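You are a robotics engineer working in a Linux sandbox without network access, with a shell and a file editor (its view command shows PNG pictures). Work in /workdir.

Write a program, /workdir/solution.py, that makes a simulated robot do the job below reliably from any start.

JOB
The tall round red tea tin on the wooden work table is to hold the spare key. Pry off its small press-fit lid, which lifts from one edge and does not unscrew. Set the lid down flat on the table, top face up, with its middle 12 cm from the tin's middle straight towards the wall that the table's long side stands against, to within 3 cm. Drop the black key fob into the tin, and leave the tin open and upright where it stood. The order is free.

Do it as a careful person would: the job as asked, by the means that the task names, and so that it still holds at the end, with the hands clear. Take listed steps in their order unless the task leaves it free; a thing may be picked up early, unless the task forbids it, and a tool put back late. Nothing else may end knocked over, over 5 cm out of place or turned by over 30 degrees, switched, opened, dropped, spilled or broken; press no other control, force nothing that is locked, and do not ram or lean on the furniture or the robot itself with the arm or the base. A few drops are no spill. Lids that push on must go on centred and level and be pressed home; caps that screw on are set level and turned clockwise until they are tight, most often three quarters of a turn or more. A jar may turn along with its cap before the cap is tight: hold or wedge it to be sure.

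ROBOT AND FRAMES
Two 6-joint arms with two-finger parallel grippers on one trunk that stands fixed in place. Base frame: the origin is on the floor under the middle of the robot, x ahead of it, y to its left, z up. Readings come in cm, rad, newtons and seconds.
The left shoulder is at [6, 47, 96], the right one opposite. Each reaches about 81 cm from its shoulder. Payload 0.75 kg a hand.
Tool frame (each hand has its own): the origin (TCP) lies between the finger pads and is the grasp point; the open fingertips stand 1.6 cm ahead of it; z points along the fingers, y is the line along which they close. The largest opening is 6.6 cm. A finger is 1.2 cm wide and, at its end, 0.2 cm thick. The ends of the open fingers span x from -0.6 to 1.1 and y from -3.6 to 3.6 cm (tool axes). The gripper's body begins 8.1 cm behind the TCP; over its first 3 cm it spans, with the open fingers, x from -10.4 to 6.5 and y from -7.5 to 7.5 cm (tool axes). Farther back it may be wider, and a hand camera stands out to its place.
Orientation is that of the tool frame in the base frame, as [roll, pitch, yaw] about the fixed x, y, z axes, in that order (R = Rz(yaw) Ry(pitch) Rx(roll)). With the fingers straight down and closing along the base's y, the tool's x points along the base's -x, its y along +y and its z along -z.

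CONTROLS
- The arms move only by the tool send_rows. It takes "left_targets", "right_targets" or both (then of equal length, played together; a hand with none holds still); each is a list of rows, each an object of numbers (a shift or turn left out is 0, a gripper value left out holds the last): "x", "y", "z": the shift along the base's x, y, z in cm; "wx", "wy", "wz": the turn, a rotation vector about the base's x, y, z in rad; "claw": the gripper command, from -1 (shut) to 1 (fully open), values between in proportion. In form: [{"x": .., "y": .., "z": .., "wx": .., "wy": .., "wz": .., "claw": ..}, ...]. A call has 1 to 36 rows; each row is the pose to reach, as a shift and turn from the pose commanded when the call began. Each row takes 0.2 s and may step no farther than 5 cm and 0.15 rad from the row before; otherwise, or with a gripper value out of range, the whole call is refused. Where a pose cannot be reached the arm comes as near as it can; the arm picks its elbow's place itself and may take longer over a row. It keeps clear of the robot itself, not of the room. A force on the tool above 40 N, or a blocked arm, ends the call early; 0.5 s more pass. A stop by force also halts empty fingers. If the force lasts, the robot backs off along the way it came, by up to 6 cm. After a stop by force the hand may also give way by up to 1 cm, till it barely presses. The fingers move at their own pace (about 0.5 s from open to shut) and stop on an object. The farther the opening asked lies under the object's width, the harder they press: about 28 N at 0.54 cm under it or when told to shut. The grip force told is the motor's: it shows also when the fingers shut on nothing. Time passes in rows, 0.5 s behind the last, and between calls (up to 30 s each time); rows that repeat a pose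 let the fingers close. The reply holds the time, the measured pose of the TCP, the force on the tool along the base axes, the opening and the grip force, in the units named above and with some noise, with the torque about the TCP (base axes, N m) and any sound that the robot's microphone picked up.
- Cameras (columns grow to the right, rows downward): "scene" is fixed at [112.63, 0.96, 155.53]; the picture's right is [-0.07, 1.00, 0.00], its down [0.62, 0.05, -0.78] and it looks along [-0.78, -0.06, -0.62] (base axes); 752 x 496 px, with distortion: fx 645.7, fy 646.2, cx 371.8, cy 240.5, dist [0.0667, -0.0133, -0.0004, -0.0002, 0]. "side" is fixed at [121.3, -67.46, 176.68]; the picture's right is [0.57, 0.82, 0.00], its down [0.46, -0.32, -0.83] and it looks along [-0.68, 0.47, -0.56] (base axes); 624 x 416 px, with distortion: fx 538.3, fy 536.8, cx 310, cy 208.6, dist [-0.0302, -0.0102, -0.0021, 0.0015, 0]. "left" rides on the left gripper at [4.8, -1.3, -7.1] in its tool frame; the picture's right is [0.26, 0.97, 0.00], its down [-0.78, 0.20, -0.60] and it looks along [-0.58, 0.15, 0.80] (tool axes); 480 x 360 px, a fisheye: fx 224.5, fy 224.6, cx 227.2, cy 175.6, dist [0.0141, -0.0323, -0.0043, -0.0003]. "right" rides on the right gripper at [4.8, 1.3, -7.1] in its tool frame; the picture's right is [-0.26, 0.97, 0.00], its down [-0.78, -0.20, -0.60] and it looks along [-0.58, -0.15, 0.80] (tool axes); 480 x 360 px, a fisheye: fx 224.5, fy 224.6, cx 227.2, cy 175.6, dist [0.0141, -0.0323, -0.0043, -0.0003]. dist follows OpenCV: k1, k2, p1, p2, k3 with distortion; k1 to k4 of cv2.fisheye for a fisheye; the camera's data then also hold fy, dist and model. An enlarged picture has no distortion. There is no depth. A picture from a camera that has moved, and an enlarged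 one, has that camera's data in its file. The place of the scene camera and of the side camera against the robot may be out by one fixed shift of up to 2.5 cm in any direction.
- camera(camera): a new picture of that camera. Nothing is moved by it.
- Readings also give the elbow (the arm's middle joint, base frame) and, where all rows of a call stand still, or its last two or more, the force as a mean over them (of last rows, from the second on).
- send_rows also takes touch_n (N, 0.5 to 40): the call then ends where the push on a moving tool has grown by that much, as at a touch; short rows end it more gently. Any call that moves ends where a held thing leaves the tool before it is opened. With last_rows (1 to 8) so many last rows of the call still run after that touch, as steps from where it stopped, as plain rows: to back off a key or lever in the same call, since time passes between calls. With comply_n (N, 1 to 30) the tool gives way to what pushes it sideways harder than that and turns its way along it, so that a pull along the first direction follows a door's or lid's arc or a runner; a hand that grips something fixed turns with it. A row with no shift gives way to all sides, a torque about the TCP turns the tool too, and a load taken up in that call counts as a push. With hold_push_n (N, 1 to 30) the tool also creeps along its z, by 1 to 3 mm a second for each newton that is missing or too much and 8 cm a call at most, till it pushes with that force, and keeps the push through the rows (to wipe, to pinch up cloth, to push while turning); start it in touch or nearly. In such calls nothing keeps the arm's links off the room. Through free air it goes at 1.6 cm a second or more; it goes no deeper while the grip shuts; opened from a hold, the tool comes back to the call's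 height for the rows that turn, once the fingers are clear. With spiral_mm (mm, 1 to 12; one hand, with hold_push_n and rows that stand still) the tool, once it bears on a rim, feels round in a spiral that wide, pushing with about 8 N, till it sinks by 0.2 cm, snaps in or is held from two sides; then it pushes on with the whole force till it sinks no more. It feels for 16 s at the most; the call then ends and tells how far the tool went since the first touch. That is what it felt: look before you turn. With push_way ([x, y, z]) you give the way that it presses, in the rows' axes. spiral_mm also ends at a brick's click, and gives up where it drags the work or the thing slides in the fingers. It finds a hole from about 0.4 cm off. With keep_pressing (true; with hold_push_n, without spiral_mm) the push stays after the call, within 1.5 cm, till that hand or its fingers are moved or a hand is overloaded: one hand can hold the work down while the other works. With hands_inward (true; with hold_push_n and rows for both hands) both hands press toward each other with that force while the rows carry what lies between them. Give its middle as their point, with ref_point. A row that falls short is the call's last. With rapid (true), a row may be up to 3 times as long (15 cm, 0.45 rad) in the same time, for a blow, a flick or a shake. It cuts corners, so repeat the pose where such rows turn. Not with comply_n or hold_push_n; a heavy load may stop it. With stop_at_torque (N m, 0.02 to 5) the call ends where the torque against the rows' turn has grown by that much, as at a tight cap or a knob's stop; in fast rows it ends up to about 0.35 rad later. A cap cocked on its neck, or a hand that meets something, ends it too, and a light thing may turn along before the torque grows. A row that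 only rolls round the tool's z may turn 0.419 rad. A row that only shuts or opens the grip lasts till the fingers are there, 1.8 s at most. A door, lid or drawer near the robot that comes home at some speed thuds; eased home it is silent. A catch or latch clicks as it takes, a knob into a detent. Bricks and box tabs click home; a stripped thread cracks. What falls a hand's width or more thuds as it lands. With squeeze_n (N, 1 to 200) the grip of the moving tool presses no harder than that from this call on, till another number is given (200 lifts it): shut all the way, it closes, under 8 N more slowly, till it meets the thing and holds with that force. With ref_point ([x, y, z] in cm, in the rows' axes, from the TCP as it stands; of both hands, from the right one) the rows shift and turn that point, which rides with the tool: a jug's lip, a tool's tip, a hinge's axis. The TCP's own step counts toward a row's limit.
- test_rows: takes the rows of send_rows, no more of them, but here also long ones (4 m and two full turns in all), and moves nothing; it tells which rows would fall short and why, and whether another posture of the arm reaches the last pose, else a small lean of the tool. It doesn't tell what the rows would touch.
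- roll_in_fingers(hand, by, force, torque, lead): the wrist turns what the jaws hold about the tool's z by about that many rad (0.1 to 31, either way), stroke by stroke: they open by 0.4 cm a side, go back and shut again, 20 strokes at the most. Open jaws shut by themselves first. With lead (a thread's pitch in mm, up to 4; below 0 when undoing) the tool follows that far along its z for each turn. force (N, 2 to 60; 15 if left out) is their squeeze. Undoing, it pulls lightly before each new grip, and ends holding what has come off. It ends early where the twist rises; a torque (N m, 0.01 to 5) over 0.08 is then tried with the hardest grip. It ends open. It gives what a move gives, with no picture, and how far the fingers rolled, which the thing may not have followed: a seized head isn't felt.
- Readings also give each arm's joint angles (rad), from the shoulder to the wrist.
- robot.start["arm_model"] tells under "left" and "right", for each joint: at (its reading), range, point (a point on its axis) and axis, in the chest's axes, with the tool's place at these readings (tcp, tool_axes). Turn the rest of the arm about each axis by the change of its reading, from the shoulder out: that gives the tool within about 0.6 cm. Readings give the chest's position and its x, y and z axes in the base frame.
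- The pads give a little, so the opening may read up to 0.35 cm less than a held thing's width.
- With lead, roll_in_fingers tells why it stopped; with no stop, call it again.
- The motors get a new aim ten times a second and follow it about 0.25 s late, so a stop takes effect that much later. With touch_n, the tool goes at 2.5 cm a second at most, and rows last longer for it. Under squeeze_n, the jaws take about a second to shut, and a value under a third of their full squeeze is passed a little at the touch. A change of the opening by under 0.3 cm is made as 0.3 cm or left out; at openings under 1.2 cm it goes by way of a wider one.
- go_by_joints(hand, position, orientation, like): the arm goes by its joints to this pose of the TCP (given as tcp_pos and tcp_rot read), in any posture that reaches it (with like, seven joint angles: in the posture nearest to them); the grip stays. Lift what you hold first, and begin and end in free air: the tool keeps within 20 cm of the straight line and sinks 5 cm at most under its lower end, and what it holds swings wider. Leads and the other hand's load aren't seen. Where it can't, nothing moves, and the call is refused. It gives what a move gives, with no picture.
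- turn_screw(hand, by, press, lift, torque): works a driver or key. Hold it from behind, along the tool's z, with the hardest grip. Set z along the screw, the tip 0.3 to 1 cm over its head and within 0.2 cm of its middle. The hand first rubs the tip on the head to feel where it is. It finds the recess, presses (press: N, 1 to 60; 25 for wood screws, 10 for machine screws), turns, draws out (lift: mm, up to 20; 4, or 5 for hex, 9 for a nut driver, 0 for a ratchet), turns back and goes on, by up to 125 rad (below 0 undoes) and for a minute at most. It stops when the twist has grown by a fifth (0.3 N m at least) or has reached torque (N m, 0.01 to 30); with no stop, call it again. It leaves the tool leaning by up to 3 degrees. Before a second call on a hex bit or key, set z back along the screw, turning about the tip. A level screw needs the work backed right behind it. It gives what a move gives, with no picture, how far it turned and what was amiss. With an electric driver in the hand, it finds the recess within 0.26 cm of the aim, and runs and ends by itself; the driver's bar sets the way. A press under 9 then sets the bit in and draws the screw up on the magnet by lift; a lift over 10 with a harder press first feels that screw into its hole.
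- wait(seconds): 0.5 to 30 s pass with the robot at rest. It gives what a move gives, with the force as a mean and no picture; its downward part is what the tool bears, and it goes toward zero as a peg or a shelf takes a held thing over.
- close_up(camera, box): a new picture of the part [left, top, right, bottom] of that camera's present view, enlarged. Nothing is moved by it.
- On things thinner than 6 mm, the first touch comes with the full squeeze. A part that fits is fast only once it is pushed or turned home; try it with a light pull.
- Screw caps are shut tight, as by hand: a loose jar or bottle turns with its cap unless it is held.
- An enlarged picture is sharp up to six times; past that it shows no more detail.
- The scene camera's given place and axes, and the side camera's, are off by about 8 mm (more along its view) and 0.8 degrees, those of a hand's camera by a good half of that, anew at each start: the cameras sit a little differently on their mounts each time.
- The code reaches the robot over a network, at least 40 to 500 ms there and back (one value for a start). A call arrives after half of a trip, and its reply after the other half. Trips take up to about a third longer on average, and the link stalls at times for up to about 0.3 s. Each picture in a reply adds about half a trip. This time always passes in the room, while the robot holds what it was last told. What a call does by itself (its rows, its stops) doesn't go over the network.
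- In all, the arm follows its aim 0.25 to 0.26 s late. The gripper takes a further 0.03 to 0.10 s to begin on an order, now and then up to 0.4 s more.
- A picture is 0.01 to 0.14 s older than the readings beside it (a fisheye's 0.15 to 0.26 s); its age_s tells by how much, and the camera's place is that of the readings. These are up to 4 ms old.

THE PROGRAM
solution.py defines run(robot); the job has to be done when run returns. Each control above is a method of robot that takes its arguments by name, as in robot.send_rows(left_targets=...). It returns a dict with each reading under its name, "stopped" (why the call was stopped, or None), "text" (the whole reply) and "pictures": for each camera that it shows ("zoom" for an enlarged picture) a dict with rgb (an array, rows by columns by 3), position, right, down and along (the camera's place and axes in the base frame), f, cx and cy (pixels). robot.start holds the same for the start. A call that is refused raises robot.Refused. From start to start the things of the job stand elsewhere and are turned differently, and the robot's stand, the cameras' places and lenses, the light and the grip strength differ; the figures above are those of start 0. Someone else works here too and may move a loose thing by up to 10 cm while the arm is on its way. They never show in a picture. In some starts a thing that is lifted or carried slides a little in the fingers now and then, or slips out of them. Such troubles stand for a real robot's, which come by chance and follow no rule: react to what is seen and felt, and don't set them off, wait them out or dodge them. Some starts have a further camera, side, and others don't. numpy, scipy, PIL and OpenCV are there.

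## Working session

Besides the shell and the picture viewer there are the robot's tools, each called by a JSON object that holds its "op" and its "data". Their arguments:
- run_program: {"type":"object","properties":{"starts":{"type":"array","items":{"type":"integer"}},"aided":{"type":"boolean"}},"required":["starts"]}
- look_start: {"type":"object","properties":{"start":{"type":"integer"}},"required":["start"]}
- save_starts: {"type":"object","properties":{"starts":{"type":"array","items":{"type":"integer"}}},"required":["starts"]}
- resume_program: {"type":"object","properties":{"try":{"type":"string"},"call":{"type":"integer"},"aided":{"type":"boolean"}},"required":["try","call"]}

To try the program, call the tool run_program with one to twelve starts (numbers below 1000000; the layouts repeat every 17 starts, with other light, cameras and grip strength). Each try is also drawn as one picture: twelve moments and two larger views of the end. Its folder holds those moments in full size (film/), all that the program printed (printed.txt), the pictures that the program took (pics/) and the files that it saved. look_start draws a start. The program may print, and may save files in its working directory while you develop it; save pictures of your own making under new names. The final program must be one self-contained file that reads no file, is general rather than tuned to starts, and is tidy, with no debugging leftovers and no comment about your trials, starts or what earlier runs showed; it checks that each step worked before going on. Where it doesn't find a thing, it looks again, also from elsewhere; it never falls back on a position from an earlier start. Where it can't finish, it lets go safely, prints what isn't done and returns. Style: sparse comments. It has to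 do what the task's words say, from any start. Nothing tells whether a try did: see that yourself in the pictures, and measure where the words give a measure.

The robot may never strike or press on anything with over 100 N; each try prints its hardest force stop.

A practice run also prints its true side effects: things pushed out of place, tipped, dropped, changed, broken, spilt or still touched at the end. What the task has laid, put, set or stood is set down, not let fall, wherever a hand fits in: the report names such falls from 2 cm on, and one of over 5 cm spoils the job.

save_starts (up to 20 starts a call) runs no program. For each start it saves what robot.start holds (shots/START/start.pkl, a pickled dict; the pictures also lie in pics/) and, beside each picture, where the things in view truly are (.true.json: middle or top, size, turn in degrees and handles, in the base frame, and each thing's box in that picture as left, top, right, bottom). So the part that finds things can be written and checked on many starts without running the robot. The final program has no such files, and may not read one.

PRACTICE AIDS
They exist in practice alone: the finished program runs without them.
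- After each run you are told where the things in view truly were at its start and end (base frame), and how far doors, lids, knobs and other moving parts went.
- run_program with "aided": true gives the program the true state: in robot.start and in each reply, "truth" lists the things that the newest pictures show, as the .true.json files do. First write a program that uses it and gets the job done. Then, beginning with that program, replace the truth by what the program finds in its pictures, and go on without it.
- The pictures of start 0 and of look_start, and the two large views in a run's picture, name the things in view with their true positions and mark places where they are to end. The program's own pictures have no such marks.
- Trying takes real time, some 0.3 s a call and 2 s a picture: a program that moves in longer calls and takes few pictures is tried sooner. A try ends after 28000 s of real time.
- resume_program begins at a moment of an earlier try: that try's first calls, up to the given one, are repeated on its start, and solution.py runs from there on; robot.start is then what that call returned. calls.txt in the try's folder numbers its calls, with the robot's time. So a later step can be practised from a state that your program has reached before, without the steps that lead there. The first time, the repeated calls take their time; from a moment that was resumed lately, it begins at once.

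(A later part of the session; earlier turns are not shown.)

View /tmp/last5.png

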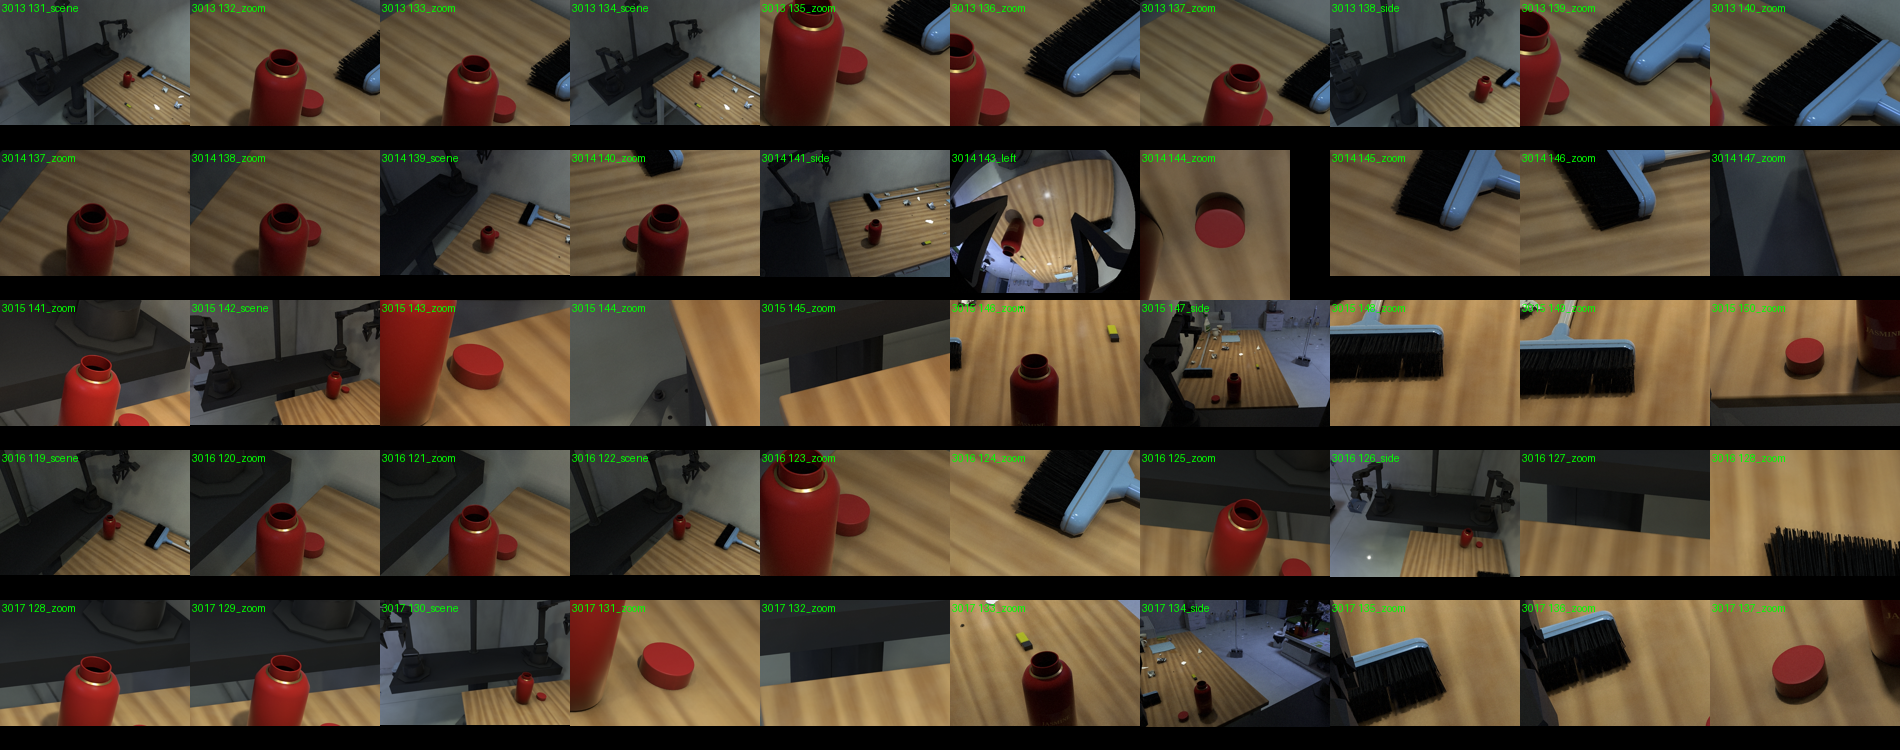

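```bash
cd /workdir && python3 - <<'E'
from PIL import Image, ImageDraw
import glob
W,H=270,203
M=Image.new('RGB',(W*7,H*6))
dr=ImageDraw.Draw(M)
for r,s in enumerate((3014,3017)):
    d=glob.glob(f'runs/*start{s}')[0]
    fs=sorted(glob.glob(d+'/pics/*.png'))[-29:-8]
    for i,f in enumerate(fs):
        im=Image.open(f).convert('RGB'); im.thumbnail((W,H))
        x,y=(i%7)*W,(r*3+i//7)*H
        M.paste(im,(x,y)); dr.text((x+2,y+2),f'{s} '+f.split('/')[-1][:-4],fill=(0,255,0))
M.save('/tmp/rel.png')
E
tail -32 runs/033_start3014/calls.txt | cut -c1-140
```

```text
96 129.5 s send_rows
97 129.7 s close_up
98 131.4 s send_rows
99 131.6 s close_up
100 133.2 s send_rows
101 134.1 s send_rows
102 135.1 s send_rows
103 136.0 s send_rows
104 136.9 s send_rows
105 137.8 s send_rows
106 138.8 s send_rows
107 139.7 s send_rows
108 140.6 s send_rows
109 143.0 s send_rows
110 144.5 s send_rows
111 147.7 s send_rows
112 150.8 s send_rows
113 153.9 s send_rows
114 155.0 s send_rows
115 155.2 s camera
116 155.7 s close_up
117 156.4 s close_up
118 156.9 s camera
119 157.3 s close_up
120 157.9 s camera
121 160.6 s send_rows
122 160.8 s camera
123 161.2 s close_up
124 162.5 s close_up
125 164.1 s close_up
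126 165.2 s close_up
127 168.8 s send_rows
```

View /tmp/rel.png

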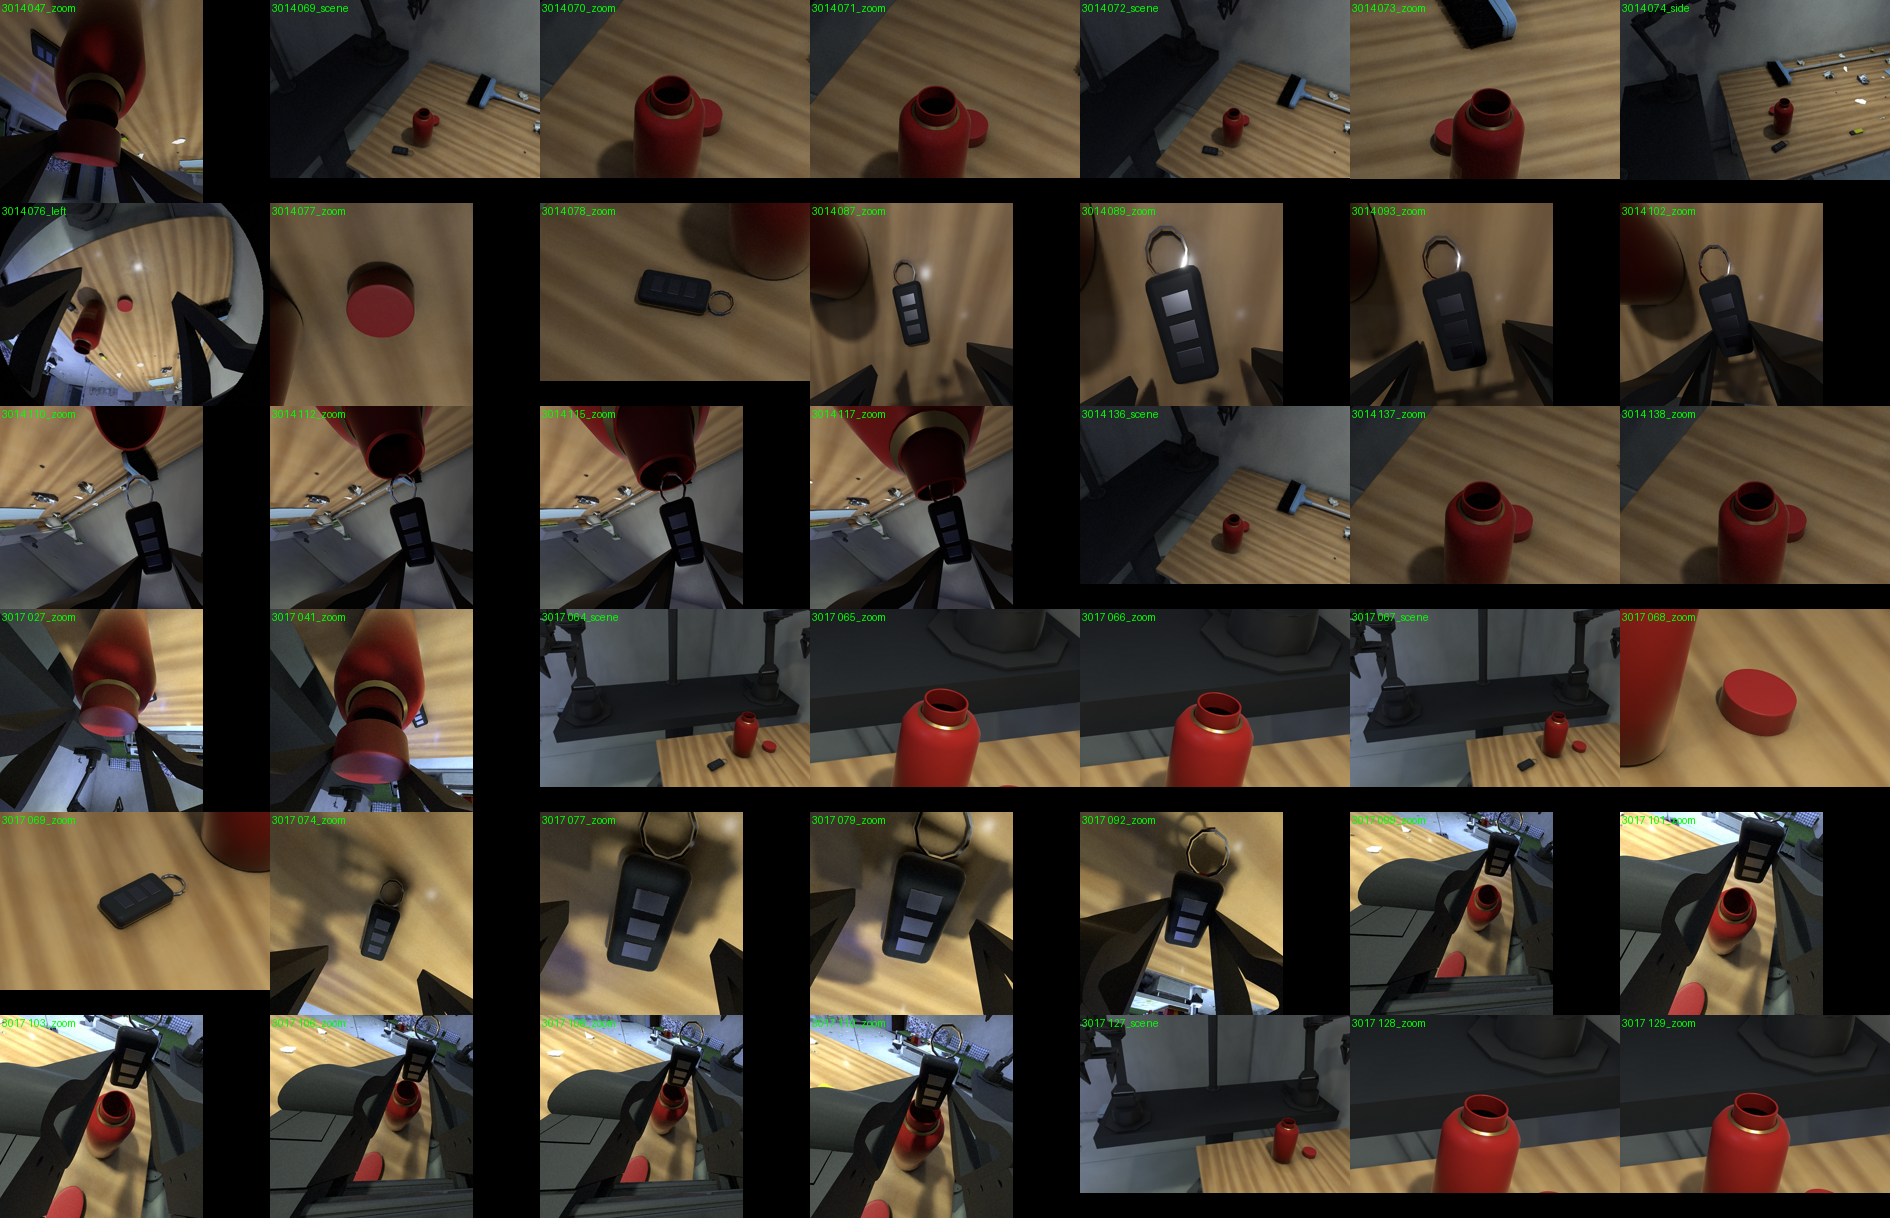

